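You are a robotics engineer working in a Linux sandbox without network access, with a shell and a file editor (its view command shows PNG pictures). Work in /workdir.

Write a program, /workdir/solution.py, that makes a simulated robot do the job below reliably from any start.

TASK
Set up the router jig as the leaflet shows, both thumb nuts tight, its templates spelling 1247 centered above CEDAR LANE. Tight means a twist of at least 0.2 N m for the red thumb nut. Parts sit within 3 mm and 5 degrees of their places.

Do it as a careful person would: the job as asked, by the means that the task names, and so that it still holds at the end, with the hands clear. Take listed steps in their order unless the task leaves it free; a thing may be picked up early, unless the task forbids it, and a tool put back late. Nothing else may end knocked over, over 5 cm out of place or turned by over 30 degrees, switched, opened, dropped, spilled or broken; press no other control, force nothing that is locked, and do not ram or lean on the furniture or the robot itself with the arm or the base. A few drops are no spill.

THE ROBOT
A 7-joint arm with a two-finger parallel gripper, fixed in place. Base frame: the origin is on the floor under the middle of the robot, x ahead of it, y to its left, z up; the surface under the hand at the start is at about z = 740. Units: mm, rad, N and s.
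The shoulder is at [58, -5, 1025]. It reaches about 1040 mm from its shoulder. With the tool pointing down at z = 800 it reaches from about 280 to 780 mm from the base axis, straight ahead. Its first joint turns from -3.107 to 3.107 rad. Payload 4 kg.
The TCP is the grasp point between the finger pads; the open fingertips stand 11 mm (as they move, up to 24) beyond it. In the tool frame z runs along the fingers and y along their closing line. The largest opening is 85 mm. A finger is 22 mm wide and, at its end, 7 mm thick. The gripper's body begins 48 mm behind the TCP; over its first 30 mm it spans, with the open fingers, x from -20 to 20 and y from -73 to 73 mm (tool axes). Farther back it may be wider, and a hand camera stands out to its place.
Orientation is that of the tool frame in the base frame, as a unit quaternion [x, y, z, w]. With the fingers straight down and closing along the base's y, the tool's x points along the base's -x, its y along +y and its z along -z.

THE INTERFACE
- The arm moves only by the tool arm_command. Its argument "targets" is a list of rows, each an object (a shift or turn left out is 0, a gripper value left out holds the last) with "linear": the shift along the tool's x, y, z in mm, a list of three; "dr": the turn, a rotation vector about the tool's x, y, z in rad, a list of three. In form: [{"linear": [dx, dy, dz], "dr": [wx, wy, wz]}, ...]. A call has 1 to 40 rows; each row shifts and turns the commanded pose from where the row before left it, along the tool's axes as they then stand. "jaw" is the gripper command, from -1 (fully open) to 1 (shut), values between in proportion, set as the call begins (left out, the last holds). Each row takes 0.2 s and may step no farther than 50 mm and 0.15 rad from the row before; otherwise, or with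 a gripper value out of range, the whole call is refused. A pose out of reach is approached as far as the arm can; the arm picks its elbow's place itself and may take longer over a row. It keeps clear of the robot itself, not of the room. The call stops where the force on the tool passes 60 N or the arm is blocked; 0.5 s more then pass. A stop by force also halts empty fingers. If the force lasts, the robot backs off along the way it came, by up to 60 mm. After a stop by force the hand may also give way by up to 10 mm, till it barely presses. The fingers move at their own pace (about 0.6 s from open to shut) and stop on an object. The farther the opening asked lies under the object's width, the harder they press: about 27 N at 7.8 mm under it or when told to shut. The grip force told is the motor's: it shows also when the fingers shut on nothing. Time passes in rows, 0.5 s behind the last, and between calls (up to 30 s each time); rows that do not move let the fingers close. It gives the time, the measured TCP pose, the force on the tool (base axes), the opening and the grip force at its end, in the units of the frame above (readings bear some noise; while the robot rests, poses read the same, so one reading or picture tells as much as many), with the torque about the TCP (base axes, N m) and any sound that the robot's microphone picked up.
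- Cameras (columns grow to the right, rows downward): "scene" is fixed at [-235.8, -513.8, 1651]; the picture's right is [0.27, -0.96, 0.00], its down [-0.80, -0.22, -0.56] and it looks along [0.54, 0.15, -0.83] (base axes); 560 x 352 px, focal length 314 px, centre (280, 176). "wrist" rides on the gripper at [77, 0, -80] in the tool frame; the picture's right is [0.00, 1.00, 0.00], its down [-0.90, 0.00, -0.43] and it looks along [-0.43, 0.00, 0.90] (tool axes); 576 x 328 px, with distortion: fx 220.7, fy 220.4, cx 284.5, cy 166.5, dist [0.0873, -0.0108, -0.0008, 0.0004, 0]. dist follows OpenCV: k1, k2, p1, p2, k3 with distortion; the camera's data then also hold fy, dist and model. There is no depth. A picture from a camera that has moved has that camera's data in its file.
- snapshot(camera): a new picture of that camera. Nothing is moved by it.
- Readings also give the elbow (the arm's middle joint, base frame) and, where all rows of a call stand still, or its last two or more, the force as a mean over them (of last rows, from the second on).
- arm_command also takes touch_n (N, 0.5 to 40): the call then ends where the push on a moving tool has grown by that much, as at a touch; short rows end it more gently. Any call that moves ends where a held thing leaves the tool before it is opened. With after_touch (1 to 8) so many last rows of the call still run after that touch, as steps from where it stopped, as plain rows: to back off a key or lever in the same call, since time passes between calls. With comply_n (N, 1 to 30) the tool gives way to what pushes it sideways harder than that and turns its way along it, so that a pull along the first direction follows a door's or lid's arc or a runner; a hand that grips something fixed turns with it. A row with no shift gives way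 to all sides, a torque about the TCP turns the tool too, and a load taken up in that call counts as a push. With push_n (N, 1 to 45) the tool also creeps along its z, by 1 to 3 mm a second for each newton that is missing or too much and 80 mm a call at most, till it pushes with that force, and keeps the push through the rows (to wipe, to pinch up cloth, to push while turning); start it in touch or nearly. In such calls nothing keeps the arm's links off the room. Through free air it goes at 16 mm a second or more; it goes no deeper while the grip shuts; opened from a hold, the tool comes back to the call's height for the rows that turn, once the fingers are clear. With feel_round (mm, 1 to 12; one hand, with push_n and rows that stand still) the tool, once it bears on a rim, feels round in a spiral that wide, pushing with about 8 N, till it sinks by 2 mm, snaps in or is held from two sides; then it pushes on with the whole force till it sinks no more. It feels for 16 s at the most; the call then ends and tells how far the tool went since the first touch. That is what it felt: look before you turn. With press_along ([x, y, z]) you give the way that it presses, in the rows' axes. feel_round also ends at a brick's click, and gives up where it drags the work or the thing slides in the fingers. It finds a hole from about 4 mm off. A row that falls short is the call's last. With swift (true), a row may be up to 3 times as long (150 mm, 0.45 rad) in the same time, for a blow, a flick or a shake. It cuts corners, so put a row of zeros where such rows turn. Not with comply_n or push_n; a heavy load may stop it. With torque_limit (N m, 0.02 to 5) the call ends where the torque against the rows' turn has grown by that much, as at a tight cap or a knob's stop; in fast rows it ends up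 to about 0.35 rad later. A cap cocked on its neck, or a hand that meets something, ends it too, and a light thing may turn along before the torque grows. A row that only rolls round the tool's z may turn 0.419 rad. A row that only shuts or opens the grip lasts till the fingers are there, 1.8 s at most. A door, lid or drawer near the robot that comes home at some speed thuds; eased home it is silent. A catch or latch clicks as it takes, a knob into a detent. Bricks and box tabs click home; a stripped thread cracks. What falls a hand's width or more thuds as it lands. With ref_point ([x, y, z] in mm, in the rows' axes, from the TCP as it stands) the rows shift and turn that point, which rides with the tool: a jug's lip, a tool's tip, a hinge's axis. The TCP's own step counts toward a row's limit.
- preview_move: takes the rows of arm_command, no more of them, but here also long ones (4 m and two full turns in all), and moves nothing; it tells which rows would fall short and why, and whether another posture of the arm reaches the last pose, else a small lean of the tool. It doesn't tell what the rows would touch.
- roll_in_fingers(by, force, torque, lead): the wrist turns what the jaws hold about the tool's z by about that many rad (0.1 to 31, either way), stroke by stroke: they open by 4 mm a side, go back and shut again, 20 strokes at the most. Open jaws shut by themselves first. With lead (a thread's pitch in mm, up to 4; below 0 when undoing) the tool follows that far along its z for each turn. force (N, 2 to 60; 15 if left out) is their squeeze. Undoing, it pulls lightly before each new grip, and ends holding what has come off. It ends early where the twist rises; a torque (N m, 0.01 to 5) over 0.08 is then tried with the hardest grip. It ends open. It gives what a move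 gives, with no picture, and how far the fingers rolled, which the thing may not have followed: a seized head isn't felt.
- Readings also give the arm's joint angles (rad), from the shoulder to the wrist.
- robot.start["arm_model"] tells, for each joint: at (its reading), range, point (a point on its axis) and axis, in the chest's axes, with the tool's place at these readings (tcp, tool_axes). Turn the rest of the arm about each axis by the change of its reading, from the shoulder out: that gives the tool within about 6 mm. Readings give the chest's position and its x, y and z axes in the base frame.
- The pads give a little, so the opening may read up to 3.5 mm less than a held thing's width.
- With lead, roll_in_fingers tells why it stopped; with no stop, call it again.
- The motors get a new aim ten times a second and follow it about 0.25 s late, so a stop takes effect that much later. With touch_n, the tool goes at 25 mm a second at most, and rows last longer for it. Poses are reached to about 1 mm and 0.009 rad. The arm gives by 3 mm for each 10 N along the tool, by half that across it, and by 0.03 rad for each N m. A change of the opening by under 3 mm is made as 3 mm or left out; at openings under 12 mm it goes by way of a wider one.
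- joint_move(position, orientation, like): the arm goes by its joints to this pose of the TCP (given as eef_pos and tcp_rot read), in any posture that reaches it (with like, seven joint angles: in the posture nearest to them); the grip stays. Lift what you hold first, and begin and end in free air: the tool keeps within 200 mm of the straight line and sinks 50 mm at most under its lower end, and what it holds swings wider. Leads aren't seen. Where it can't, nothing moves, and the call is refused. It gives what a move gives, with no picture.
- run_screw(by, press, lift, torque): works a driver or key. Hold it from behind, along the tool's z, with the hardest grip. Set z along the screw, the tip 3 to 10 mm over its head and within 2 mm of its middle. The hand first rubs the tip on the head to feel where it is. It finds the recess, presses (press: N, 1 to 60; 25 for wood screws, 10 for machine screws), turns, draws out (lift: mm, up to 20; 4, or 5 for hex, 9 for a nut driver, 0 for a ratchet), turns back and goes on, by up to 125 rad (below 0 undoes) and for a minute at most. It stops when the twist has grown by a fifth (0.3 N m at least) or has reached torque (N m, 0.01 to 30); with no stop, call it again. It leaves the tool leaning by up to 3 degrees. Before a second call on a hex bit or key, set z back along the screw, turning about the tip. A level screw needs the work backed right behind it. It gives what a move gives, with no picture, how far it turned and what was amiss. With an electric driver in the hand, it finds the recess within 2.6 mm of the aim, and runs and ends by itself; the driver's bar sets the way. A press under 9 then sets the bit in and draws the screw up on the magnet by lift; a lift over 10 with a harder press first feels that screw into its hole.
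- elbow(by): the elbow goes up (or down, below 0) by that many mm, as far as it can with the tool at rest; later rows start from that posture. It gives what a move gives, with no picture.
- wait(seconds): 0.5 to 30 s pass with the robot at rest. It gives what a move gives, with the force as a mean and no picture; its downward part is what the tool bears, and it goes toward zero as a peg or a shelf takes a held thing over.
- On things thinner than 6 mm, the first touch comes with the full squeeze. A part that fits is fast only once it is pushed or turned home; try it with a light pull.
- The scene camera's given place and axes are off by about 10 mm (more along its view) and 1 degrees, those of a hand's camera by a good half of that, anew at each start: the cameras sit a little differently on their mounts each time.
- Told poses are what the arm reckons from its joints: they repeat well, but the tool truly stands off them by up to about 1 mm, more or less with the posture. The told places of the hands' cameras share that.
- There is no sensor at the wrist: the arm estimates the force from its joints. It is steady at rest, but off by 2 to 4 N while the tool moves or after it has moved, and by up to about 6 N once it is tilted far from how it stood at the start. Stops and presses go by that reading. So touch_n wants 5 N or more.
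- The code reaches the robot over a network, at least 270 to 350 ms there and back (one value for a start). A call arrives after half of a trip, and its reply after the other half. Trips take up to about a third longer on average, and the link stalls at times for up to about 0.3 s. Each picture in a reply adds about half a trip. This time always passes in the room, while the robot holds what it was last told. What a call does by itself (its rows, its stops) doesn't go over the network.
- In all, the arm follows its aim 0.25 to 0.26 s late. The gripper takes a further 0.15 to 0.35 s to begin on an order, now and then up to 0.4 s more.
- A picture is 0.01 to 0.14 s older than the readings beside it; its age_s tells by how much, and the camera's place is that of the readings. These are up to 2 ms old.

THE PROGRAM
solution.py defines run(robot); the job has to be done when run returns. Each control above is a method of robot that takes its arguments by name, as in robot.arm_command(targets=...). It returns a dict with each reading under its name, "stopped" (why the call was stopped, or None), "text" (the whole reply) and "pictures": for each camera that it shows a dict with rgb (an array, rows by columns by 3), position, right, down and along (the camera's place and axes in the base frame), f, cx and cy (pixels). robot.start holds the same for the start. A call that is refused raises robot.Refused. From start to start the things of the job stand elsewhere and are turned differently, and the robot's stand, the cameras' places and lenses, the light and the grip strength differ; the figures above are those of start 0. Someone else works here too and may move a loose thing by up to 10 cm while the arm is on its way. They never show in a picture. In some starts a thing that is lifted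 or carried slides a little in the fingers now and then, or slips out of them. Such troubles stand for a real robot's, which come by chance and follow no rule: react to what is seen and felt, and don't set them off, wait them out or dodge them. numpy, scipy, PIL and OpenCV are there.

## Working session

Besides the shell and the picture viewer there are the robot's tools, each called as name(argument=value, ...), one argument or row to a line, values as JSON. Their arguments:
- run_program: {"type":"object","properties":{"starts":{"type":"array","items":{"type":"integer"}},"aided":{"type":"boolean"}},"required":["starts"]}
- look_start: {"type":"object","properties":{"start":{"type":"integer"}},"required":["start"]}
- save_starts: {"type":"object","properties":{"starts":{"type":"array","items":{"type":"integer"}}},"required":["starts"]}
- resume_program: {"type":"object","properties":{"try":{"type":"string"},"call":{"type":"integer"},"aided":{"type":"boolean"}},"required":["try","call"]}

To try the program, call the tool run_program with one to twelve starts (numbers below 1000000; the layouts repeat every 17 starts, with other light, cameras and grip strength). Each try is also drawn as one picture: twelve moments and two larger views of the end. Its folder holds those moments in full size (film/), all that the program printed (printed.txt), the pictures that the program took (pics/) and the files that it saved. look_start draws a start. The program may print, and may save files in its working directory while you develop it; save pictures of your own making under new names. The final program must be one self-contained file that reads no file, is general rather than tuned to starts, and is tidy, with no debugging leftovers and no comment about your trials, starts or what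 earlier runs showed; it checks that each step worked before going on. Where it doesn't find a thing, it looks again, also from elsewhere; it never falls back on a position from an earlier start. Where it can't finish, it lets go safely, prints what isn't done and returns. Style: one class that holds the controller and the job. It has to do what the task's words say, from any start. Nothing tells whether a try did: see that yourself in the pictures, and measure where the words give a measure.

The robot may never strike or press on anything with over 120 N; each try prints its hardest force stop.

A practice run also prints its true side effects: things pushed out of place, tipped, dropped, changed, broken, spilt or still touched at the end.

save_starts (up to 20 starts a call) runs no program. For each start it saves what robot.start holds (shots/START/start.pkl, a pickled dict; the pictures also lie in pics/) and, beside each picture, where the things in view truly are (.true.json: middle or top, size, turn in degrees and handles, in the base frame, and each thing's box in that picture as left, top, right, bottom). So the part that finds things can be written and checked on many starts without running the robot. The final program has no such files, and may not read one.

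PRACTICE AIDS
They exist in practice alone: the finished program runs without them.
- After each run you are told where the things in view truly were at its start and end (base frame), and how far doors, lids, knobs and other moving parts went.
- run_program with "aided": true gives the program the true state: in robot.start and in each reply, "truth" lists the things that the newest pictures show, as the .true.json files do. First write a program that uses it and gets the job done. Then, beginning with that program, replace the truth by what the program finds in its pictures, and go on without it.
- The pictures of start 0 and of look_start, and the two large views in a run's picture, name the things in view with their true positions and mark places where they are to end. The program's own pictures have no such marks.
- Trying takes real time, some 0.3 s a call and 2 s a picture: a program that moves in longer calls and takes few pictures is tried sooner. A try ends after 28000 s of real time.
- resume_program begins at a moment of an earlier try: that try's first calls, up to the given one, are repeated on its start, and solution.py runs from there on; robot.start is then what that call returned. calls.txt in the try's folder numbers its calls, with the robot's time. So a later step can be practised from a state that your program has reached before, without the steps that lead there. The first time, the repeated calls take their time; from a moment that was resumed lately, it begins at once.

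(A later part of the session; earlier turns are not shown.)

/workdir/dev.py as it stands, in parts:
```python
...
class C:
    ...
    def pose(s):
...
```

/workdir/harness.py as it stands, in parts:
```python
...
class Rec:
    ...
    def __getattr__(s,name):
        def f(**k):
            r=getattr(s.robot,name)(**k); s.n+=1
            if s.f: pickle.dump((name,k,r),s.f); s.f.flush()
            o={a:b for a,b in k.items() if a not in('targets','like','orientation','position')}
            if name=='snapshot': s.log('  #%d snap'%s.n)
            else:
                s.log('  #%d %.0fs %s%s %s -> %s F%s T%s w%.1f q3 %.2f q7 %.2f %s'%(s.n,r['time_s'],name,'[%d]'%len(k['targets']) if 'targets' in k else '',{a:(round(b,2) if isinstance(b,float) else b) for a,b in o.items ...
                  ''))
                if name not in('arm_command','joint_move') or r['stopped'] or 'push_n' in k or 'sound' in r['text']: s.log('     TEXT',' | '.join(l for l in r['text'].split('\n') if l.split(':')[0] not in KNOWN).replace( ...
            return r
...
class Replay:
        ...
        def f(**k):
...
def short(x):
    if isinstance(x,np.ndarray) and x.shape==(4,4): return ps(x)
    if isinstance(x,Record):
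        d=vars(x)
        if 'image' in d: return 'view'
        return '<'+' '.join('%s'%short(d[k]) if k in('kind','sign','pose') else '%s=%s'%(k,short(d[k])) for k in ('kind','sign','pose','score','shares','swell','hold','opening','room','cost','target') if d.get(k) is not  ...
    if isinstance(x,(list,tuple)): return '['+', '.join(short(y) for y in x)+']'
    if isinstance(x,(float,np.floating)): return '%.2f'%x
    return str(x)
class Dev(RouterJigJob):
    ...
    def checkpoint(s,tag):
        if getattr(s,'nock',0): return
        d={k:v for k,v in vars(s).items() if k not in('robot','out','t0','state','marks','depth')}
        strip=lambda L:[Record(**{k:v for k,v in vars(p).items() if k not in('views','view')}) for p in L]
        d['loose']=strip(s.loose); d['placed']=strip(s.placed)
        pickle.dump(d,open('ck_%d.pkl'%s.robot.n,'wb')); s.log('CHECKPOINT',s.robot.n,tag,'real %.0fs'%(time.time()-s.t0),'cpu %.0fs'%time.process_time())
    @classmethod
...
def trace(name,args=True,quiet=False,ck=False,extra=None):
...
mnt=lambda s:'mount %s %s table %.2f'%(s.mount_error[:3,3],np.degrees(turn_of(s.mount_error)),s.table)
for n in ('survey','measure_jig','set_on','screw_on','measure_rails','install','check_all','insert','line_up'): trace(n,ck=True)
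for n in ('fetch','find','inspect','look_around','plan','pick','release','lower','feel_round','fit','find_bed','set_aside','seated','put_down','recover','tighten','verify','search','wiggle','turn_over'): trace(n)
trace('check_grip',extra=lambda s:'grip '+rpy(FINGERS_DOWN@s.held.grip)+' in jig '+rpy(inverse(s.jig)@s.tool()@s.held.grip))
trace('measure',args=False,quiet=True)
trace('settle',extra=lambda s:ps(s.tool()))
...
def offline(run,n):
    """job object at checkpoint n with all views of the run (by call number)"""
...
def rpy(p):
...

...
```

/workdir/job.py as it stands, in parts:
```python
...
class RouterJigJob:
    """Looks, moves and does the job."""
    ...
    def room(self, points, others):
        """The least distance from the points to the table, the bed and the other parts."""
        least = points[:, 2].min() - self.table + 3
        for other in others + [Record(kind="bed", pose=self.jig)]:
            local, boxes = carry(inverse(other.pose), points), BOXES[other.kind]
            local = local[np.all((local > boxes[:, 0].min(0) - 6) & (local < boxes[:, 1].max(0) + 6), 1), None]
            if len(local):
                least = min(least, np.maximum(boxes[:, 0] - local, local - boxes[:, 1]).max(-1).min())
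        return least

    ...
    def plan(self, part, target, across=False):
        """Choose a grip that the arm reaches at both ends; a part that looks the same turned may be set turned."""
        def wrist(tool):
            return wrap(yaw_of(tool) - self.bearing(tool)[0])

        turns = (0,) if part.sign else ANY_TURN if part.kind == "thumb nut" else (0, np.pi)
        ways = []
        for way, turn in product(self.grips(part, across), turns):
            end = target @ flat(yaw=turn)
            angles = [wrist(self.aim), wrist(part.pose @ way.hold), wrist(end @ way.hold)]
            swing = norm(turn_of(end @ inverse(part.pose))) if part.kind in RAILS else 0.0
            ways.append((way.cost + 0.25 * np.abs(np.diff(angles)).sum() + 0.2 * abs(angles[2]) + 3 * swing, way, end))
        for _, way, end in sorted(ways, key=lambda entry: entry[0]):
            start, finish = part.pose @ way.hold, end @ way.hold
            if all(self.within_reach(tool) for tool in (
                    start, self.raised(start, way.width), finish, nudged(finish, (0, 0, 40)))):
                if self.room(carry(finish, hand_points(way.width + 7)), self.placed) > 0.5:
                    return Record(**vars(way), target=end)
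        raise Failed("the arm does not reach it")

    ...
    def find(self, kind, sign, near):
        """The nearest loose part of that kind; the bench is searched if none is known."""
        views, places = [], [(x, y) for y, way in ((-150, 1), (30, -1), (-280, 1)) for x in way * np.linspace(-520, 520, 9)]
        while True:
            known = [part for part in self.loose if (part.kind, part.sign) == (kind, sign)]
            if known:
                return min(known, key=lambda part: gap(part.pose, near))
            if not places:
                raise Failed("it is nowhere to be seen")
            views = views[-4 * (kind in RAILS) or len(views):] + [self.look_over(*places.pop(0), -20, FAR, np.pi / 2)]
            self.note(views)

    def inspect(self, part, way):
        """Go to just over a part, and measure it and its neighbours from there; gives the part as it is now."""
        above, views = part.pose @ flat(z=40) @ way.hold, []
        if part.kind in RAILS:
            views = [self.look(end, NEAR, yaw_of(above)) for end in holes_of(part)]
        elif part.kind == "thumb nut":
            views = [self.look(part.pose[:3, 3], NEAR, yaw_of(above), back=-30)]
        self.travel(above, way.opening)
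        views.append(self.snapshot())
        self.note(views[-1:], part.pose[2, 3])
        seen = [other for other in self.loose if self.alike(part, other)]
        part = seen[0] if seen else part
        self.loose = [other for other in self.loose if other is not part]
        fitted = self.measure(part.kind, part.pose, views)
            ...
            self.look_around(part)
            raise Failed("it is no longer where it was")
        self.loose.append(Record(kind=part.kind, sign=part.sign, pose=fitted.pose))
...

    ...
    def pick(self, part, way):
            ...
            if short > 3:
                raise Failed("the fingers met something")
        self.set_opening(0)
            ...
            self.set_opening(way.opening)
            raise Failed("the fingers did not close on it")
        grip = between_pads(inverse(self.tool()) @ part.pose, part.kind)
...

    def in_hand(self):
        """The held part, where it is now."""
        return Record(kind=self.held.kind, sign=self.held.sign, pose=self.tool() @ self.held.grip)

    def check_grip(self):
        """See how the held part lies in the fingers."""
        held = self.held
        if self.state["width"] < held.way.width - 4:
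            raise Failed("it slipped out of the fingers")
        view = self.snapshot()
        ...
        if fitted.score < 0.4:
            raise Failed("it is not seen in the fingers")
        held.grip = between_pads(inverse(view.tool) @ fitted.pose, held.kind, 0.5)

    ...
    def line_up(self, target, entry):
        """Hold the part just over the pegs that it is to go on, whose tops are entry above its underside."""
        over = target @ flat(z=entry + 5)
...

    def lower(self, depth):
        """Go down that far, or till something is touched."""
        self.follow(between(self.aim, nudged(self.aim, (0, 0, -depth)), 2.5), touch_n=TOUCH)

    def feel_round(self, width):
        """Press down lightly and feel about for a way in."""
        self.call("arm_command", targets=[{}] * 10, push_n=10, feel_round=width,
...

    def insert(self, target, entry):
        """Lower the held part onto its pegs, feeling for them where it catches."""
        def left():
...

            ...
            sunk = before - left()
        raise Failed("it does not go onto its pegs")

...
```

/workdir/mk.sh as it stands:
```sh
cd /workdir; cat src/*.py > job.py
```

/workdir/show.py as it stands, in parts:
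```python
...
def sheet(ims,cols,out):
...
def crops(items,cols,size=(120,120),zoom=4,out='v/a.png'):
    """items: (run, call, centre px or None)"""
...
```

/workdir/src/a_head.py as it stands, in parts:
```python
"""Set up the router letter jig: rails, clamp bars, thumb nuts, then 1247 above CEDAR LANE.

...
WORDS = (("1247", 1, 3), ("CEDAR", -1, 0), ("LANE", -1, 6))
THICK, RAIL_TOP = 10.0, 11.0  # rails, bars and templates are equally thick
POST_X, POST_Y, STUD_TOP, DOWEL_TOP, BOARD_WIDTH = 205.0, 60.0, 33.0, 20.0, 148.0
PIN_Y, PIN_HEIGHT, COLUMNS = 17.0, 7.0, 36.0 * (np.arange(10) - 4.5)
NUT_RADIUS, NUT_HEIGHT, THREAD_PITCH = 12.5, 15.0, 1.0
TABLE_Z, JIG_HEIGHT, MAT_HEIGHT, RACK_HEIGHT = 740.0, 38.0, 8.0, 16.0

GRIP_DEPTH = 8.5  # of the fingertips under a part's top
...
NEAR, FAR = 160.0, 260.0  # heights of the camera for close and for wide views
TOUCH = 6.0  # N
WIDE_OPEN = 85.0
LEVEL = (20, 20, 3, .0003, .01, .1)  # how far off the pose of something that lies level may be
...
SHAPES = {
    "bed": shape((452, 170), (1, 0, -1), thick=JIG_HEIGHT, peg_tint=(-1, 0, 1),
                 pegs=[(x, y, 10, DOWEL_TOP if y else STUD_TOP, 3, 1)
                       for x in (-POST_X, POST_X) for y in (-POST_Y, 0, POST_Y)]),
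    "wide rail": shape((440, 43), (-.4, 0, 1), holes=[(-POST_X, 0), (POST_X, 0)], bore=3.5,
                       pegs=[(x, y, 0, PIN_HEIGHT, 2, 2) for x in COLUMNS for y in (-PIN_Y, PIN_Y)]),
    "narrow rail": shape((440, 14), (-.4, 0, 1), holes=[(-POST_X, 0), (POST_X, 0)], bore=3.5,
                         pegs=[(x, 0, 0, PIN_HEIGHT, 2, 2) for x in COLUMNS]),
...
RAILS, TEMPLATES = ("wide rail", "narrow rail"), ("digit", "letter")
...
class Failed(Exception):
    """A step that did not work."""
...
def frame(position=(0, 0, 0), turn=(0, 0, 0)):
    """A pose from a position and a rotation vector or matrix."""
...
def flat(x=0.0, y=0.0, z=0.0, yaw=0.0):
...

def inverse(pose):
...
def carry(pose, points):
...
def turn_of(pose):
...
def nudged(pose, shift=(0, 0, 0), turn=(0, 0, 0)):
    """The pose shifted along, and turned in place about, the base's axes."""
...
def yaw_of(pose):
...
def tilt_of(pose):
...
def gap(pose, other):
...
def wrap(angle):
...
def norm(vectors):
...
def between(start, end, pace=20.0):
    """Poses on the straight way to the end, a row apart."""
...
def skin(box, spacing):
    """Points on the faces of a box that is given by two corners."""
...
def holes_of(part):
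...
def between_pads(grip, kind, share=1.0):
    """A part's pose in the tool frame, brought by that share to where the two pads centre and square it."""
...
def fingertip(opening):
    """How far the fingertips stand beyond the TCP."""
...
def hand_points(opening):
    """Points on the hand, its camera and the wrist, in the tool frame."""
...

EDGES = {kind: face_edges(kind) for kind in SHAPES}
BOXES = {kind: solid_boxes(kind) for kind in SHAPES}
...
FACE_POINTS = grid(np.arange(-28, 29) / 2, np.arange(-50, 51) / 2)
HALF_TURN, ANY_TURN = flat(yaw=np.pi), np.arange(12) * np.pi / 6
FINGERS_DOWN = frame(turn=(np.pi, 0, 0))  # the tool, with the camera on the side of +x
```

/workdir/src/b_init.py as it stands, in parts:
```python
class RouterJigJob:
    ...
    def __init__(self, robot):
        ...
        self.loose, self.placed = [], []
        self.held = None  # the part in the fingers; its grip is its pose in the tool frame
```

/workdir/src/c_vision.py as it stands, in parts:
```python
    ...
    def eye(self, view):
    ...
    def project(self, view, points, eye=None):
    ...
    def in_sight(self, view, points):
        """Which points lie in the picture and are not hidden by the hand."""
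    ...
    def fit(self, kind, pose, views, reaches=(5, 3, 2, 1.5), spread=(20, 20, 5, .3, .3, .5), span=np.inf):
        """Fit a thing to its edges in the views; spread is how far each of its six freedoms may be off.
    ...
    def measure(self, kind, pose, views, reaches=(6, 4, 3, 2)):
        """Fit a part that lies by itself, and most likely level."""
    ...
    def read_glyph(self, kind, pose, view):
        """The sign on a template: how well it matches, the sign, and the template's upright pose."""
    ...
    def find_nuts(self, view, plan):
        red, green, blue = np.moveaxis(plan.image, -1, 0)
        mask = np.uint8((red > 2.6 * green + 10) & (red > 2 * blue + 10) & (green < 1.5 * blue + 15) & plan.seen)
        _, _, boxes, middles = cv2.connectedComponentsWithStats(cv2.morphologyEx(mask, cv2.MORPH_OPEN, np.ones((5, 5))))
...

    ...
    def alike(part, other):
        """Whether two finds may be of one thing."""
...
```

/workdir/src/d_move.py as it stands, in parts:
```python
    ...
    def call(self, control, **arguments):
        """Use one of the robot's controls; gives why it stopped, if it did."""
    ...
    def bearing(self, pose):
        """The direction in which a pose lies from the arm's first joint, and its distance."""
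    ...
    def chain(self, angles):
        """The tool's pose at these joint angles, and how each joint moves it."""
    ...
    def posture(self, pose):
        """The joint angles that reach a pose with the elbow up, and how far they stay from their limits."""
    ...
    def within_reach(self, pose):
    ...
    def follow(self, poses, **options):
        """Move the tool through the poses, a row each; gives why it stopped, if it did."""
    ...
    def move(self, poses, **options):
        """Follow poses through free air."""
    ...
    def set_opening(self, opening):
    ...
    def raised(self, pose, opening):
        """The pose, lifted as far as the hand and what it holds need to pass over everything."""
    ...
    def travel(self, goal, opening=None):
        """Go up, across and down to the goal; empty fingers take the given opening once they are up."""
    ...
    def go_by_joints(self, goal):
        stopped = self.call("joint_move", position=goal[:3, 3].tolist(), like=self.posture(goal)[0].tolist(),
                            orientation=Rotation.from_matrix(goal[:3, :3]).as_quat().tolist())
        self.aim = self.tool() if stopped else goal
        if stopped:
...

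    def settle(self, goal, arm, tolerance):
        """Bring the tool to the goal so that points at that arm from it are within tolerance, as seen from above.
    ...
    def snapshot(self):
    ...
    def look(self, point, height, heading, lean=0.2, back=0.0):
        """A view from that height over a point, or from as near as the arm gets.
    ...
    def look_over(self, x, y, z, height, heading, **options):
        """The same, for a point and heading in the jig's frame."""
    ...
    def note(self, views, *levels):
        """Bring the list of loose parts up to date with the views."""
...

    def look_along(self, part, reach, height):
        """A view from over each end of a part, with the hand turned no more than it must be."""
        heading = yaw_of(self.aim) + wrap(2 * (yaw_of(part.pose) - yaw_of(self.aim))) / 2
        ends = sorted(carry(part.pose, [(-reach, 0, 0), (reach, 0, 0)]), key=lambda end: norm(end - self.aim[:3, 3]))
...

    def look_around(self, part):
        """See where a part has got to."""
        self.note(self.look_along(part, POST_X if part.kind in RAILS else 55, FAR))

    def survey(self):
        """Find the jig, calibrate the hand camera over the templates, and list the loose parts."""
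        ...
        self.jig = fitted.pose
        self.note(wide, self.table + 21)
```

```bash
cd /workdir && grep -h "< find_bed" runs/019_*/log.txt | awk '{print $3}' | tr -d '[,' | tr '\n' ' '; echo; cp src/e_job.py v/e_job_old.py; cat > src/e_job.py <<'E'
    # --------------------------------------------------------------------------- choosing a grip

    def room(self, points, others):
        """The least distance from the points to the table, the bed and the other parts."""
        least = points[:, 2].min() - self.table + 3
        for other in others + [Record(kind="bed", pose=self.jig)]:
            local, boxes = carry(inverse(other.pose), points), BOXES[other.kind]
            local = local[np.all((local > boxes[:, 0].min(0) - 6) & (local < boxes[:, 1].max(0) + 6), 1), None]
            if len(local):
                least = min(least, np.maximum(boxes[:, 0] - local, local - boxes[:, 1]).max(-1).min())
        return least

    @staticmethod
    def grip_on(part, choice):
        """A choice of grip worked out: the tool's pose on the part, as deep as what the part lies on allows."""
        form = SHAPES[part.kind]
        width = form.size[not choice.across]
        opening = round(width * np.cos(choice.roll) + THICK * np.sin(abs(choice.roll))) + 2 * choice.play
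        axes = flat(z=-THICK / 2, yaw=choice.turn) @ frame((choice.shift, 0, 0), (choice.roll, 0, 0))
        hand = FINGERS_DOWN @ frame(turn=(0, choice.lean, 0)) @ frame((0, 0, -fingertip(width)))
        tips = np.array([carry(axes @ hand, list(product((-11.3, 11.3), (side * width / 2, side * (opening / 2 + 7.3)),
                                                         [fingertip(width)]))) for side in (-1, 1)])
        under = np.clip(tips, *BOXES[part.kind][0]) * (1, 1, 0) - (0, 0, form.thick)
        depth = -tips[:, ::2, 2].min(1).max()
        lift = max(depth - GRIP_DEPTH, 1.2 + ((under - tips) @ part.pose[2, :3]).max())
        return Record(hold=axes @ flat(z=lift) @ hand, width=width, opening=opening, depth=depth - lift)

    def wrist_turn(self, tool, other):
        """How far the wrist turns between two poses of the tool."""
        return abs(wrap(yaw_of(tool) - self.bearing(tool)[0]) - wrap(yaw_of(other) - self.bearing(other)[0]))

    def best_end(self, part, way, places):
        """Of the places, the handiest to which a grip can bring a part, and its cost."""
        hold, options = inverse(between_pads(inverse(way.hold), part.kind)), []
        for place in places:
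            tool = place @ hold
            swing = norm(turn_of(place @ inverse(part.pose))) if part.kind in RAILS else 0.0
            cost = 0.25 * self.wrist_turn(part.pose @ way.hold, tool) + 3 * swing
            options.append((cost + 0.2 * abs(wrap(yaw_of(tool) - self.bearing(tool)[0])), place, tool))
        for cost, place, tool in sorted(options, key=lambda option: option[0]):
            if self.within_reach(tool) and self.within_reach(nudged(tool, (0, 0, 40))):
                if self.room(carry(tool, hand_points(way.width + 7)), self.placed) > 0.5:
                    return cost, place
        return DETOUR, None

    def plan(self, part, target):
        """Choose a grip, and the pose to bring the part to; none if it has to be set aside and taken anew."""
        places = [target @ flat(yaw=turn) for turn in like_turns(part.kind)]
        others = [other for other in self.loose + self.placed if other is not part and gap(other.pose, part.pose) < 350]
        least, best = np.inf, None
        for choice in GRIPS[part.kind]:
            if choice.cost > least:
                break
            way = self.grip_on(part, choice)
            tool = part.pose @ way.hold
            cost = (choice.cost + 0.8 * (GRIP_DEPTH - way.depth) + 0.25 * self.wrist_turn(self.aim, tool)
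                    + 0.1 * max(0.0, abs(carry(inverse(self.jig) @ tool, (100, 0, -90))[0]) - 520)
                    + 5 * sum(gap(tool, tried) < 30 and abs(tool[:3, 1] @ tried[:3, 1]) > 0.9 for tried in self.blocked))
            if cost > least or way.depth < 3:
                continue
            cost += 3 * max(0.0, 2 - self.room(carry(tool, hand_points(way.opening)), others))
            if cost < least and self.within_reach(tool) and self.within_reach(self.raised(tool, way.width)):
                extra, way.target = (0.0, None) if choice.across else self.best_end(part, way, places)
                if cost + extra < least:
                    least, best = cost + extra, way
                    way.cost = least
        if best is None:
            self.locate(part)
            raise Failed("the arm does not reach it")
        return best

    # ---------------------------------------------------------------------------- handling a part

    def find(self, kind, sign, near):
        """The nearest loose part of that kind; the bench is searched if none is known."""
        views, places = [], [(x, y) for y, way in ((-150, 1), (30, -1), (-280, 1)) for x in way * np.linspace(-520, 520, 9)]
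        while True:
            known = [part for part in self.loose if (part.kind, part.sign) == (kind, sign)]
            if known:
                return min(known, key=lambda part: gap(part.pose, near))
            if not places:
                raise Failed("it is nowhere to be seen")
            views = views[-4 * (kind in RAILS) or len(views):] + [self.look_over(*places.pop(0), -20, FAR, np.pi / 2)]
            self.note(views)

    def update(self, part, views):
        """Measure a loose part in close views; if it is not there, see where it has got to."""
        fitted = self.measure(part.kind, part.pose, views)
        if fitted.score < 0.45 or (part.sign and self.read_glyph(part.kind, fitted.pose, views[-1])[1] != part.sign):
            self.loose = [other for other in self.loose if other is not part]
            self.look_around(part)
            raise Failed("it is no longer where it was")
        part.pose = fitted.pose

    def locate(self, part):
        """Measure a part from two sides."""
        self.update(part, self.look_along(part, NEAR))

    def inspect(self, part, way):
        """Go to just over a part, and measure it and its neighbours from there."""
        above, views = part.pose @ flat(z=40) @ way.hold, []
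        if part.kind in RAILS:
            views = [self.look(end, NEAR, yaw_of(above)) for end in holes_of(part)]
        elif part.kind == "thumb nut":
            views = [self.look(part.pose[:3, 3], NEAR, yaw_of(above), back=-30)]
        self.travel(above, way.opening)
        views.append(self.snapshot())
        self.note(views[-1:], part.pose[2, 3])
        for other in self.loose:
            if self.alike(part, other) and (other.kind, other.sign) == (part.kind, part.sign):
                part.pose = other.pose
        self.loose = [other for other in self.loose if not (self.alike(part, other) and other.sign == part.sign)] + [part]
        self.update(part, views)

    def fetch(self, part, target):
        """Grip a loose part and lift it."""
        way = self.plan(part, target)
        for attempt in range(3):
            self.inspect(part, way)
            way = self.plan(part, target)
            off = inverse(self.aim) @ part.pose @ flat(z=40) @ way.hold
            if attempt == 2 or (norm(off[:3, 3]) < 25 and norm(turn_of(off)) < 0.4):
                return self.pick(part, way)

    def pick(self, part, way):
        grasp, above = part.pose @ way.hold, part.pose @ flat(z=THICK + PIN_HEIGHT) @ way.hold
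        if gap(self.aim, above) > 50 or norm(turn_of(inverse(self.aim) @ above)) > 0.4:
            self.travel(part.pose @ flat(z=40) @ way.hold, way.opening)
        self.move(between(self.aim, above, 15), jaw=1 - 2 * way.opening / WIDE_OPEN)
        if self.follow(between(self.aim, nudged(self.aim, grasp[:3, 3] - self.tool()[:3, 3]), 3), touch_n=TOUCH):
            short = gap(self.tool(), grasp)
            self.follow(between(self.aim, self.aim @ frame((0, 0, -2))))
            if short > min(3.0, way.depth - 2):
                self.blocked.append(grasp)
                raise Failed("the fingers met something")
        self.set_opening(0)
        if not -4 < self.state["width"] - way.width < 2.5:
            self.set_opening(way.opening)
            self.blocked.append(grasp)
            raise Failed("the fingers did not close on it")
        grip = between_pads(inverse(self.tool()) @ part.pose, part.kind)
        self.held = Record(kind=part.kind, sign=part.sign, grip=grip, way=way)
        self.loose = [other for other in self.loose if other is not part]
        self.vacated.append(flat(*part.pose[:3, 3], yaw_of(part.pose)))
        clear = nudged(self.aim, (0, 0, 15))
        self.move(between(self.aim, clear, 5) + between(clear, self.raised(clear, way.width)))

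    def in_hand(self):
        """The held part, where it is now."""
        return Record(kind=self.held.kind, sign=self.held.sign, pose=self.tool() @ self.held.grip)

    def holding(self):
        return self.state["width"] > self.held.way.width - 4

    def check_grip(self):
        """See how the held part lies in the fingers."""
        held, round_one = self.held, self.held.kind == "thumb nut"
        if not self.holding():
            raise Failed("it slipped out of the fingers")
        view = self.snapshot()
        spread = (1, .5, .7, .0003, .05, .0003) if round_one else (3, .5, 2, .0003, .05, .005)
        fitted = self.fit(held.kind, view.tool @ held.grip, [view], (8, 5, 3, 2, 1.5), spread)
        if fitted.score < 0.4:
            raise Failed("it is not seen in the fingers")
        held.grip = between_pads(inverse(view.tool) @ fitted.pose, held.kind, 0.5)

    def release(self):
        """Open the fingers and lift them off the part."""
        self.loose.append(self.in_hand())
        width, self.held = self.held.way.width, None
        self.set_opening(width + 7)
        self.move(between(self.aim, nudged(self.aim, (0, 0, 40)), 10))

    def lower(self, depth):
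        """Go down that far, or till something is touched."""
        self.follow(between(self.aim, nudged(self.aim, (0, 0, -depth)), 2.5), touch_n=TOUCH)

    def set_aside(self):
        """Lay the held part down where a part has lain before and there is room."""
        held = self.held
        margins = skin(BOXES[held.kind][0] + ((-12, -16, 5), (12, 16, 0)), 6)
        for spot in self.vacated:
            places = [spot @ flat(yaw=turn) for turn in (like_turns(held.kind) if held.kind in RAILS else ANY_TURN)]
            places = [place for place in places if self.room(carry(place, margins), self.loose + self.placed) > 0]
            place = self.best_end(self.in_hand(), Record(hold=inverse(held.grip), width=held.way.width), places)[1]
            if place is not None:
                self.travel(place @ flat(z=20) @ inverse(held.grip))
                self.lower(place[2, 3] + 20 - THICK - self.table)
                return self.release()
        raise Failed("there is no room to put it down")

    def recover(self):
        """Put down what is still in the fingers, or see where it fell."""
        if self.holding():
            return self.set_aside()
        part, self.held = self.in_hand(), None
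        self.look_around(part)

    # ---------------------------------------------------------------------------- fitting the parts

    def line_up(self, target, entry):
        """Hold the part just over the pegs that it is to go on, whose tops are entry above its underside."""
        over = target @ flat(z=entry + 5)
        self.travel(over @ inverse(self.held.grip))
        self.check_grip()
        self.settle(over @ inverse(self.held.grip), np.abs(SHAPES[self.held.kind].holes).max(), 0.35)

    def feel_round(self, width):
        """Press down lightly and feel about for a way in."""
        self.call("arm_command", targets=[{}] * 10, push_n=10, feel_round=width,
                  press_along=(-self.tool()[2, :3]).tolist())
        self.aim = self.tool()

    def insert(self, target, entry, slack):
        """Lower the held part onto its pegs, feeling for them where it catches."""
        def left():
            return self.in_hand().pose[2, 3] - target[2, 3]

        self.line_up(target, entry)
        sunk, widths = np.inf, [2, 2, 3, 4]
        while widths:
            before = left()
            self.lower(before + 0.5) if sunk > 2 else self.feel_round(widths.pop(0))
            if left() > slack or not self.holding():
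                self.check_grip()
            if left() < slack:
                return self.release()
            sunk = before - left()
        raise Failed("it does not go onto its pegs")

    @staticmethod
    def sits(part, target, slack):
        """Whether a part lies the right way round with its holes on their pegs, at most slack too high."""
        holes = np.array([(*hole, 0) for hole in SHAPES[part.kind].holes])
        offsets = [carry(inverse(target) @ part.pose @ flat(yaw=turn), holes) - holes for turn in like_turns(part.kind)]
        return any(norm(offset[:, :2]).max() < 2 and offset[:, 2].max() < slack for offset in offsets)

    def bring(self, step, slack):
        """Get a part onto its pegs, and look to see that it is; what goes wrong on the way is done over."""
        trouble = "it does not sit on its pegs"
        for _ in range(14):
            try:
                if self.held:
                    self.recover()
                part = self.find(step.kind, step.sign, step.target)
                if gap(part.pose, step.target) < 15:
                    self.locate(part)
                    if self.sits(part, step.target, slack):
                        return part
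                self.fetch(part, step.target)
                if self.held.way.target is not None:
                    self.insert(self.held.way.target, step.entry, slack)
            except (Failed, self.robot.Refused) as reason:
                trouble = reason
        raise Failed(trouble)

    def turn_nut(self, nut):
        """Turn a nut that sits on its stud; gives whether it resists with the whole torque."""
        width = 2 * NUT_RADIUS
        grasp = (flat(*nut.pose[:3, 3], self.bearing(nut.pose)[0]) @ FINGERS_DOWN
                 @ frame((0, 0, GRIP_DEPTH - fingertip(width))))
        self.travel(grasp, width + 12)
        self.settle(grasp, NUT_RADIUS, 0.4)
        stops = []
        while len(stops) < 5 and not any(stops[:-1]):
            stops.append(self.call("roll_in_fingers", by=2 if any(stops) else 31, lead=THREAD_PITCH, torque=TIGHT))
        self.aim = self.tool()
        self.move(between(self.aim, nudged(self.aim, (0, 0, 40)), 10))
        return all(stop and "torque" in stop for stop in stops[-2:])

    def screw_on(self, step):
        """Set a nut on its stud and turn it till it is tight and seen to be down on its bar."""
        tight = False
        for _ in range(5):
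            nut = self.bring(step, THREAD_LENGTH + SLACK)
            if tight and self.sits(nut, step.target, SLACK):
                return nut
            tight = self.turn_nut(nut)
        raise Failed("it does not get tight")

    def install(self, step):
        step.part = self.screw_on(step) if step.kind == "thumb nut" else self.bring(step, SLACK)
        self.loose = [other for other in self.loose if other is not step.part]
        self.placed.append(step.part)
        self.blocked = []

    # -------------------------------------------------------------------------------------- the job

    def steps(self):
        """The parts in the leaflet's order: each one's place, and how far its pegs stand above its underside."""
        def step(kind, x, y, z, peg_top, yaw=0.0, sign=None):
            return Record(kind=kind, sign=sign, target=self.jig @ flat(x, y, z, yaw), part=None,
                          entry=peg_top - z + SHAPES[kind].thick)

        return ([step("wide rail", 0, 0, RAIL_TOP, STUD_TOP)]
                + [step("narrow rail", 0, y, RAIL_TOP, DOWEL_TOP) for y in (POST_Y, -POST_Y)]
                + [step("clamp bar", x, 0, RAIL_TOP + THICK, STUD_TOP, np.pi / 2) for x in (-POST_X, POST_X)]
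                + [step("thumb nut", x, 0, RAIL_TOP + THICK + NUT_HEIGHT, STUD_TOP) for x in (-POST_X, POST_X)]
                + [step("digit" if sign.isdigit() else "letter", x, row * (POST_Y + PIN_Y) / 2, RAIL_TOP + THICK,
                        RAIL_TOP + THICK, sign=sign) for word, row, first in WORDS for sign, x in zip(word, COLUMNS[first:])])

    def check_all(self, steps):
        """Look over the templates once more; one that does not sit is to be done again."""
        views = [self.look_over(x, 0, RAIL_TOP, NEAR + 30, np.pi / 2) for x in (-140, -50, 50, 140)]
        for step in steps:
            if step.sign:
                nearest = sorted(views, key=lambda view: gap(self.eye(view), step.target))[:2]
                fitted = self.measure(step.kind, step.part.pose, nearest)
                if fitted.score < 0.45 or not self.sits(Record(kind=step.kind, pose=fitted.pose), step.target, SLACK):
                    self.placed = [other for other in self.placed if other is not step.part]
                    self.loose.append(step.part)
                    step.part = None

    def stand_clear(self):
        """Put down whatever is held, and lift the hand away."""
        if self.held and self.holding():
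            try:
                self.set_aside()
            except (Failed, self.robot.Refused):
                self.lower(self.aim[2, 3] - self.table)
                self.release()
        self.follow(between(self.aim, nudged(self.aim, (0, 0, max(0.0, self.table + 220 - self.aim[2, 3])))))

    def work(self):
        steps = []
        try:
            self.survey()
            steps = self.steps()
            for _ in range(2):
                for step in steps:
                    if step.part is None:
                        self.install(step)
                if _ == 0:
                    self.check_all(steps)
        except (Failed, self.robot.Refused) as trouble:
            left = ", ".join(f"{step.kind} {step.sign or ''}".strip() for step in steps if step.part is None)
            print(f"Stopped, as {trouble}. Not done: {left or 'the whole job'}.")
        else:
            print("The jig is set up: 1247 above CEDAR LANE, both nuts tight.")
        self.stand_clear()
E
python3 - <<'E'
import re
p='/workdir/src/a_head.py'; s=open(p).read()
s=s.replace('NUT_RADIUS, NUT_HEIGHT, THREAD_PITCH = 12.5, 15.0, 1.0\n','NUT_RADIUS, NUT_HEIGHT, THREAD_PITCH, THREAD_LENGTH = 12.5, 15.0, 1.0, 6.0\n')
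s=s.replace('TOUCH = 6.0  # N\n','TOUCH, TIGHT = 6.0, 0.4  # N, N m\nSLACK = 2.0  # a part counts as seated up to this far over its place\nDETOUR = 8.0  # the cost of a grip with which a part can only be set aside\n')
s=s.replace('''EDGES = {kind: face_edges''','''def like_turns(kind):
    """The turns about z that leave a part looking the same."""
    return (0.0,) if kind in TEMPLATES else ANY_TURN if kind == "thumb nut" else (0.0, np.pi)


def grip_choices(kind):
    """The ways to grip a part, the plainest first.

    The hand turns about the part's z, leans about its closing line, rolls about its own x, shifts along
    the part, and opens by some play on either side. A template may also be gripped across, to set it aside.
    """
    turns = ANY_TURN[::3] if kind in TEMPLATES else like_turns(kind)
    shifts = (0, 3, -3, 6, -6, 9, -9) if kind in TEMPLATES else (0, 15, -15) if kind == "clamp bar" else (0,)
    rolls = (0, .08, -.08) if kind in TEMPLATES else (0, .1, -.1, .2, -.2, .3, -.3)
    choices = [Record(turn=turn, lean=lean, roll=roll, shift=shift, play=play,
                      across=kind in TEMPLATES and abs(np.sin(turn)) > 0.5)
               for turn, lean, roll, shift, play in product(turns, (0, .2, -.2, .35, .5, .65), rolls, shifts, (4, 2))]
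    for choice in choices:
        choice.cost = (8 * abs(choice.lean) + 15 * abs(choice.roll) + 0.2 * abs(choice.shift) + 0.7 * (4 - choice.play)
                       + DETOUR * choice.across)
    return sorted(choices, key=lambda choice: choice.cost)


HALF_TURN, ANY_TURN = flat(yaw=np.pi), np.arange(12) * np.pi / 6
GRIPS = {kind: grip_choices(kind) for kind in SHAPES}
EDGES = {kind: face_edges''')
s=s.replace('HALF_TURN, ANY_TURN = flat(yaw=np.pi), np.arange(12) * np.pi / 6\nFINGERS','FINGERS')
open(p,'w').write(s)
p='/workdir/src/b_init.py'; s=open(p).read()
s=s.replace('''        self.held = None''','''        self.vacated, self.blocked = [], []  # where parts have lain, and where the fingers got no hold
        self.held = None''')
open(p,'w').write(s)
p='/workdir/src/c_vision.py'; s=open(p).read()
s=s.replace('mask = np.uint8((red > 2.6 * green + 10) & (red > 2 * blue + 10) & (green < 1.5 * blue + 15) & plan.seen)','mask = np.uint8((red > 1.5 * green + 10) & (np.abs(green - blue) < 0.2 * (red - green)) & plan.seen)')
open(p,'w').write(s)
p='/workdir/src/d_move.py'; s=open(p).read()
s=s.replace('''    def look_along(self, part, reach, height):
        """A view from over each end of a part, with the hand turned no more than it must be."""
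''','''    def look_along(self, part, height):
        """A view from over each end of a part, with the hand turned no more than it must be."""
        reach = POST_X if part.kind in RAILS else 45
''')
s=s.replace('self.note(self.look_along(part, POST_X if part.kind in RAILS else 55, FAR))','self.note(self.look_along(part, FAR))')
s=s.replace('self.note(wide, self.table + 21)','self.note(wide + views[1:4] + views[5:], self.table + 21)')
s=s.replace('''        stopped = self.call("joint_move", position=goal[:3, 3].tolist(), like=self.posture(goal)[0].tolist(),
                            orientation=Rotation.from_matrix(goal[:3, :3]).as_quat().tolist())
''','''        first, last = self.state["joint angles"], self.posture(goal)[0]
        try:
            stopped = self.call("joint_move", position=goal[:3, 3].tolist(), like=last.tolist(),
                                orientation=Rotation.from_matrix(goal[:3, :3]).as_quat().tolist())
        except self.robot.Refused:
            way = np.linspace(first, last, int(np.abs(last - first).sum() / 0.05) + 3)[1:-1]
            stopped = self.follow([self.chain(angles)[0] for angles in way] + [goal])
''')
open(p,'w').write(s)
p='/workdir/harness.py'; s=open(p).read()
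s=s.replace("for n in ('survey','measure_jig','set_on','screw_on','measure_rails','install','check_all','insert','line_up'): trace(n,ck=True)","for n in ('survey','install','check_all','insert','turn_nut','recover'): trace(n,ck=True)")
s=s.replace("'set_aside','seated','put_down','recover','tighten','verify','search','wiggle','turn_over')","'set_aside','locate','line_up','turn_over','stand_clear')")
s=s.replace("for k in ('kind','sign','pose','score','shares','swell','hold','opening','room','cost','target')","for k in ('kind','sign','pose','score','shares','swell','hold','opening','depth','cost','target')")
s=s.replace("trace('measure',args=False,quiet=True)","trace('measure',args=False,quiet=True,extra=lambda s:'')")
s=s.replace("d['loose']=strip(s.loose); d['placed']=strip(s.placed)\n","pass\n")
open(p,'w').write(s)
E
sh mk.sh; python3 -c "import job"
cat > t13.py <<'E'
from harness import *
import sys,glob
for run in sys.argv[1:]:
    cks=sorted(int(f.split('ck_')[1][:-4]) for f in glob.glob('runs/%s/ck_*.pkl'%run)); n=cks[1]
    j,V=offline(run,n); ks=[k for k in V if k<=n]; vs=[V[k] for k in ks]
    j.loose=[]; j.vacated=[]; j.blocked=[]; t=time.time()
    j.note(vs[1:7]+vs[9:15],j.table+21)
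    print(run,'layout',int(run.split('start')[1])%17,len(j.loose),'%.1fs'%(time.time()-t),''.join(sorted(p.sign or p.kind[0].lower() for p in j.loose)))
    pickle.dump(vars(j),open('v/lay_%d.pkl'%(int(run.split('start')[1])%17),'wb'))
E
python3 t13.py $(ls runs | grep 019_) 017_start1 017_start2 017_start6 017_start16
```

```text
1.06 1.06 1.14 1.11 0.99 1.16 1.21 0.96 0.99 1.25 1.07 1.06 1.23 1.12 1.11 1.27 1.02 1.04 1.26 1.21 1.19 1.15 1.10 1.12 1.25 1.11 1.08 1.27 1.12 1.15 1.24 1.37 1.42 1.27 1.14 1.17 
019_start17 layout 0 21 5.9s 12457AACDELMNRccnnttw
019_start20 layout 3 22 8.6s 12457AACDEELMNRccnnttw
019_start21 layout 4 22 5.2s 12457AACDEELMNRccnnttw
019_start22 layout 5 22 7.1s 12457AACDEELMNRccnnttw
019_start24 layout 7 22 9.5s 12457AACDEELMNRccnnttw
019_start25 layout 8 22 6.5s 12457AACDEELMNRccnnttw
019_start26 layout 9 23 11.0s 12457AACDEELMNRccnnttww
019_start27 layout 10 23 6.6s 12457AACDEELMNRccnnnttw
019_start28 layout 11 22 7.0s 12457AACDEELMNRccnnttw
019_start29 layout 12 22 6.6s 12457AACDEELMNRccnnttw
019_start30 layout 13 22 7.9s 12457AACDEELMNRccnnttw
019_start31 layout 14 22 9.1s 12457AACDEELMNRccnnttw
017_start1 layout 1 22 8.1s 12457AACDEELMNRccnnttw
017_start2 layout 2 22 5.9s 12457AACDEELMNRccnnttw
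017_start6 layout 6 21 7.0s 12457AACDELMNRccnnttw
017_start16 layout 16 20 8.0s 12457AACDEELNRcnnttw
```

```bash
cd /workdir && cat > t14.py <<'E'
from harness import *
import sys
def load(L):
    j=RouterJigJob.__new__(RouterJigJob); vars(j).update(pickle.load(open('v/lay_%d.pkl'%L,'rb'))); return j
if __name__=='__main__':
  for L in (9,10):
    j=load(L)
    for p in j.loose:
        if 'rail' in p.kind: print(L,p.kind,rpy(inverse(j.jig)@p.pose))
  for L in (0,6,16):
    j=load(L); print(L,' '.join('%s(%.0f,%.0f,%.0f,t%.0f)'%(p.sign or p.kind[:2],*(inverse(j.jig)@p.pose)[:3,3],np.degrees(tilt_of(p.pose))) for p in j.loose))
E
python3 t14.py; cat > t12.py <<'E'
from harness import *
import show
ims=[]
for run,n,sel in (('019_start17',40,(10,11,12,13,14)),('017_start6',None,(2,3,10,11)),('017_start16',None,(2,10,11))):
    import glob
    n=sorted(int(f.split('ck_')[1][:-4]) for f in glob.glob('runs/%s/ck_*.pkl'%run))[1]
    j,V=offline(run,n)
    ks=list(V)
    for i in sel:
        k=ks[i]
        im=np.clip(V[k].image[:,:,::-1],0,255).astype(np.uint8).copy(); cv2.putText(im,run[4:]+' %d'%k,(5,22),0,0.7,(0,255,255),2); ims.append(im)
show.sheet(ims,3,'v/a.png')
E
python3 t12.py
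```

```text
9 narrow rail (17.33 -141.35 -11.34 yaw 1.35 pitch 0.01 roll 0.01)
9 wide rail (18.45 -192.10 -11.31 yaw 1.40 pitch 0.01 roll 0.01)
9 narrow rail (19.69 -242.78 -11.39 yaw 1.31 pitch 0.01 roll 0.01)
9 wide rail (20.95 -152.36 -21.99 yaw 7.67 pitch -6.33 roll 0.01)
10 narrow rail (-10.69 -129.16 -12.36 yaw -2.33 pitch -0.02 roll 0.00)
10 wide rail (-12.76 -180.36 -12.21 yaw -2.32 pitch -0.02 roll 0.00)
10 narrow rail (-14.89 -231.03 -12.03 yaw -2.36 pitch -0.02 roll 0.00)
10 narrow rail (207.78 -236.56 -4.40 yaw -1.38 pitch -2.18 roll -0.00)
0 na(-0,-133,-13,t0) wi(-0,-184,-12,t0) na(0,-235,-12,t0) cl(-355,64,-21,t0) cl(362,65,-23,t0) th(-463,-18,-12,t0) th(425,-7,-12,t0) A(367,-92,-19,t0) 7(427,-90,-20,t0) L(-356,-229,-21,t11) D(340,-5,-19,t0) 1(-355,-93,-19,t0) C(361,-158,-19,t0) A(-295,-10,-20,t0) 2(307,-94,-20,t0) N(-448,-93,-19,t0) 5(-355,-11,-18,t0) E(-414,-175,-19,t0) R(310,-176,-20,t0) 4(-268,-185,-20,t0) M(-295,-93,-19,t0)
6 na(24,-157,-12,t0) wi(23,-208,-12,t0) na(22,-259,-12,t0) cl(361,46,-23,t0) cl(-421,65,-22,t0) th(369,-3,-15,t0) L(-321,-220,-19,t0) 7(430,-155,-22,t0) A(354,-77,-20,t0) C(360,-192,-19,t0) D(436,-78,-21,t0) 2(300,-111,-21,t0) A(-289,-26,-20,t0) 1(-349,-108,-20,t0) N(-409,-108,-21,t0) 5(-349,-26,-20,t0) R(300,-193,-20,t0) 4(-247,-220,-18,t19) E(-439,-228,-21,t0) M(-290,-108,-20,t0) th(-465,-41,-15,t32)
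16 wi(0,-184,-11,t0) na(-80,-118,-15,t2) na(0,-235,-12,t0) cl(-355,64,-21,t0) th(-409,-27,-13,t0) th(405,15,-17,t0) A(358,-92,-19,t0) D(320,3,-19,t0) 7(435,-79,-20,t0) N(-458,-96,-21,t14) 1(-355,-93,-19,t0) 2(298,-90,-20,t0) C(356,-173,-18,t0) A(-295,-10,-19,t0) 5(-355,-10,-18,t0) E(-462,-169,-22,t14) R(296,-171,-18,t0) L(-381,-223,-20,t14) E(436,-152,-19,t0) 4(-263,-180,-19,t0)
```

View /workdir/v/a.png

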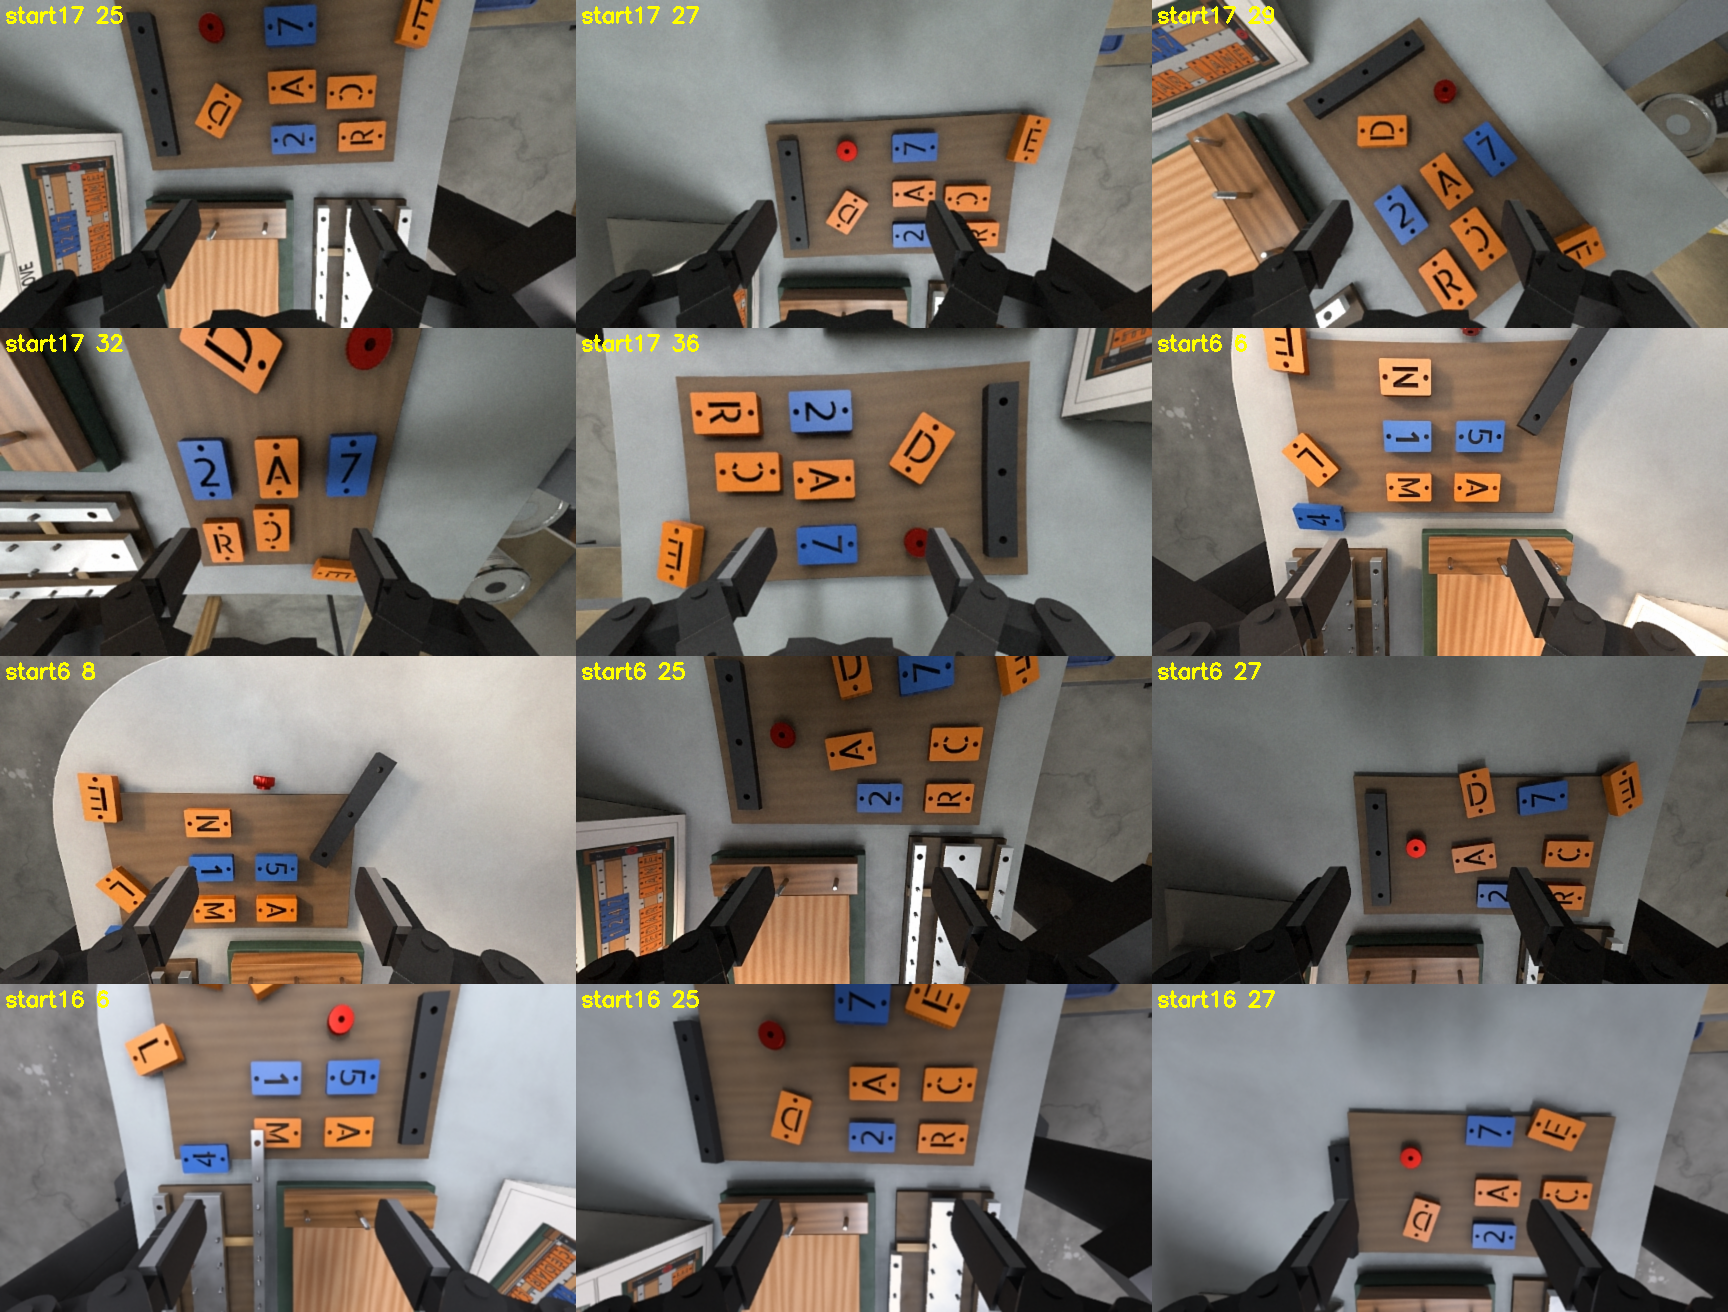

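```bash
cd /workdir && cat > t12.py <<'E'
from harness import *
import show,glob
run='017_start6'
n=sorted(int(f.split('ck_')[1][:-4]) for f in glob.glob('runs/%s/ck_*.pkl'%run))[1]
j,V=offline(run,n)
P=carry(j.jig,(-465,-41,-26)); items=[]
for k,v in V.items():
    if j.in_sight(v,P[None])[0]:
        px=j.project(v,P); d=norm(j.eye(v)[:3,3]-P)
        if d<420: items.append((run,k,px)); print(k,px,d,carry(inverse(j.jig),j.eye(v)[:3,3]))
show.crops(items,4,(60,60),7)
E
python3 t12.py; python3 - <<'E'
import json,glob
for s in (6,23):
  for f in glob.glob('/workdir/shots/%d/pics/*true.json'%s):
    d=json.load(open(f))
    print(list(d.keys()))
    for t in d['things']:
        if 'nut' in t['name']: print(s,t)
for s in range(17):
    d=json.load(open('/workdir/shots/%d/pics/000_scene.true.json'%s))
    print(s,len(d['things']),[(t['name'][:12],t['tilt']) for t in d['things'] if t['tilt']>3])
E
```

```text
8 [262.38 121.01] 270.69241343103397 [-475.7   -15.89  243.31]
10 [223.08 100.55] 274.95877973537694 [-343.85  -96.3   214.56]
13 [139.84  74.36] 198.28456839578436 [-365.69  -12.07  143.16]
17 [253.62 261.08] 223.9484240492051 [-368.95  -67.89  174.51]
120 [131.11 200.32] 214.62306909358904 [-464.46  102.89  133.24]
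229 [547.09 254.96] 340.2347397151333 [-169.23  -71.48  139.38]
231 [553.61 252.69] 338.42544869956316 [-171.22  -71.64  139.19]
233 [561.75 251.09] 336.4127336459853 [-172.71  -71.74  137.69]
['time_s', 'things']
['time_s', 'things']
['time_s', 'things']
['time_s', 'things']
0 16 [('letter l tem', 12)]
1 16 [('clamp bar', 5), ('letter e tem', 13)]
2 16 [('narrow pin r', 4), ('letter e tem', 13)]
3 16 [('clamp bar', 11), ('letter l tem', 14)]
4 16 [('letter e tem', 15)]
5 16 [('clamp bar', 6)]
6 16 [('number four ', 20)]
7 16 [('clamp bar', 6), ('letter e tem', 12)]
8 16 [('letter e tem', 11), ('letter r tem', 17)]
9 16 [('clamp bar', 7), ('letter l tem', 11)]
10 16 [('clamp bar', 6), ('clamp bar', 12), ('number four ', 12), ('letter e tem', 13)]
11 16 [('clamp bar', 19)]
12 16 []
13 16 [('clamp bar', 5), ('letter r tem', 13)]
14 16 []
15 16 [('clamp bar', 12), ('letter e tem', 11)]
16 16 [('narrow pin r', 7), ('clamp bar', 20), ('letter e tem', 14), ('letter l tem', 14)]
```

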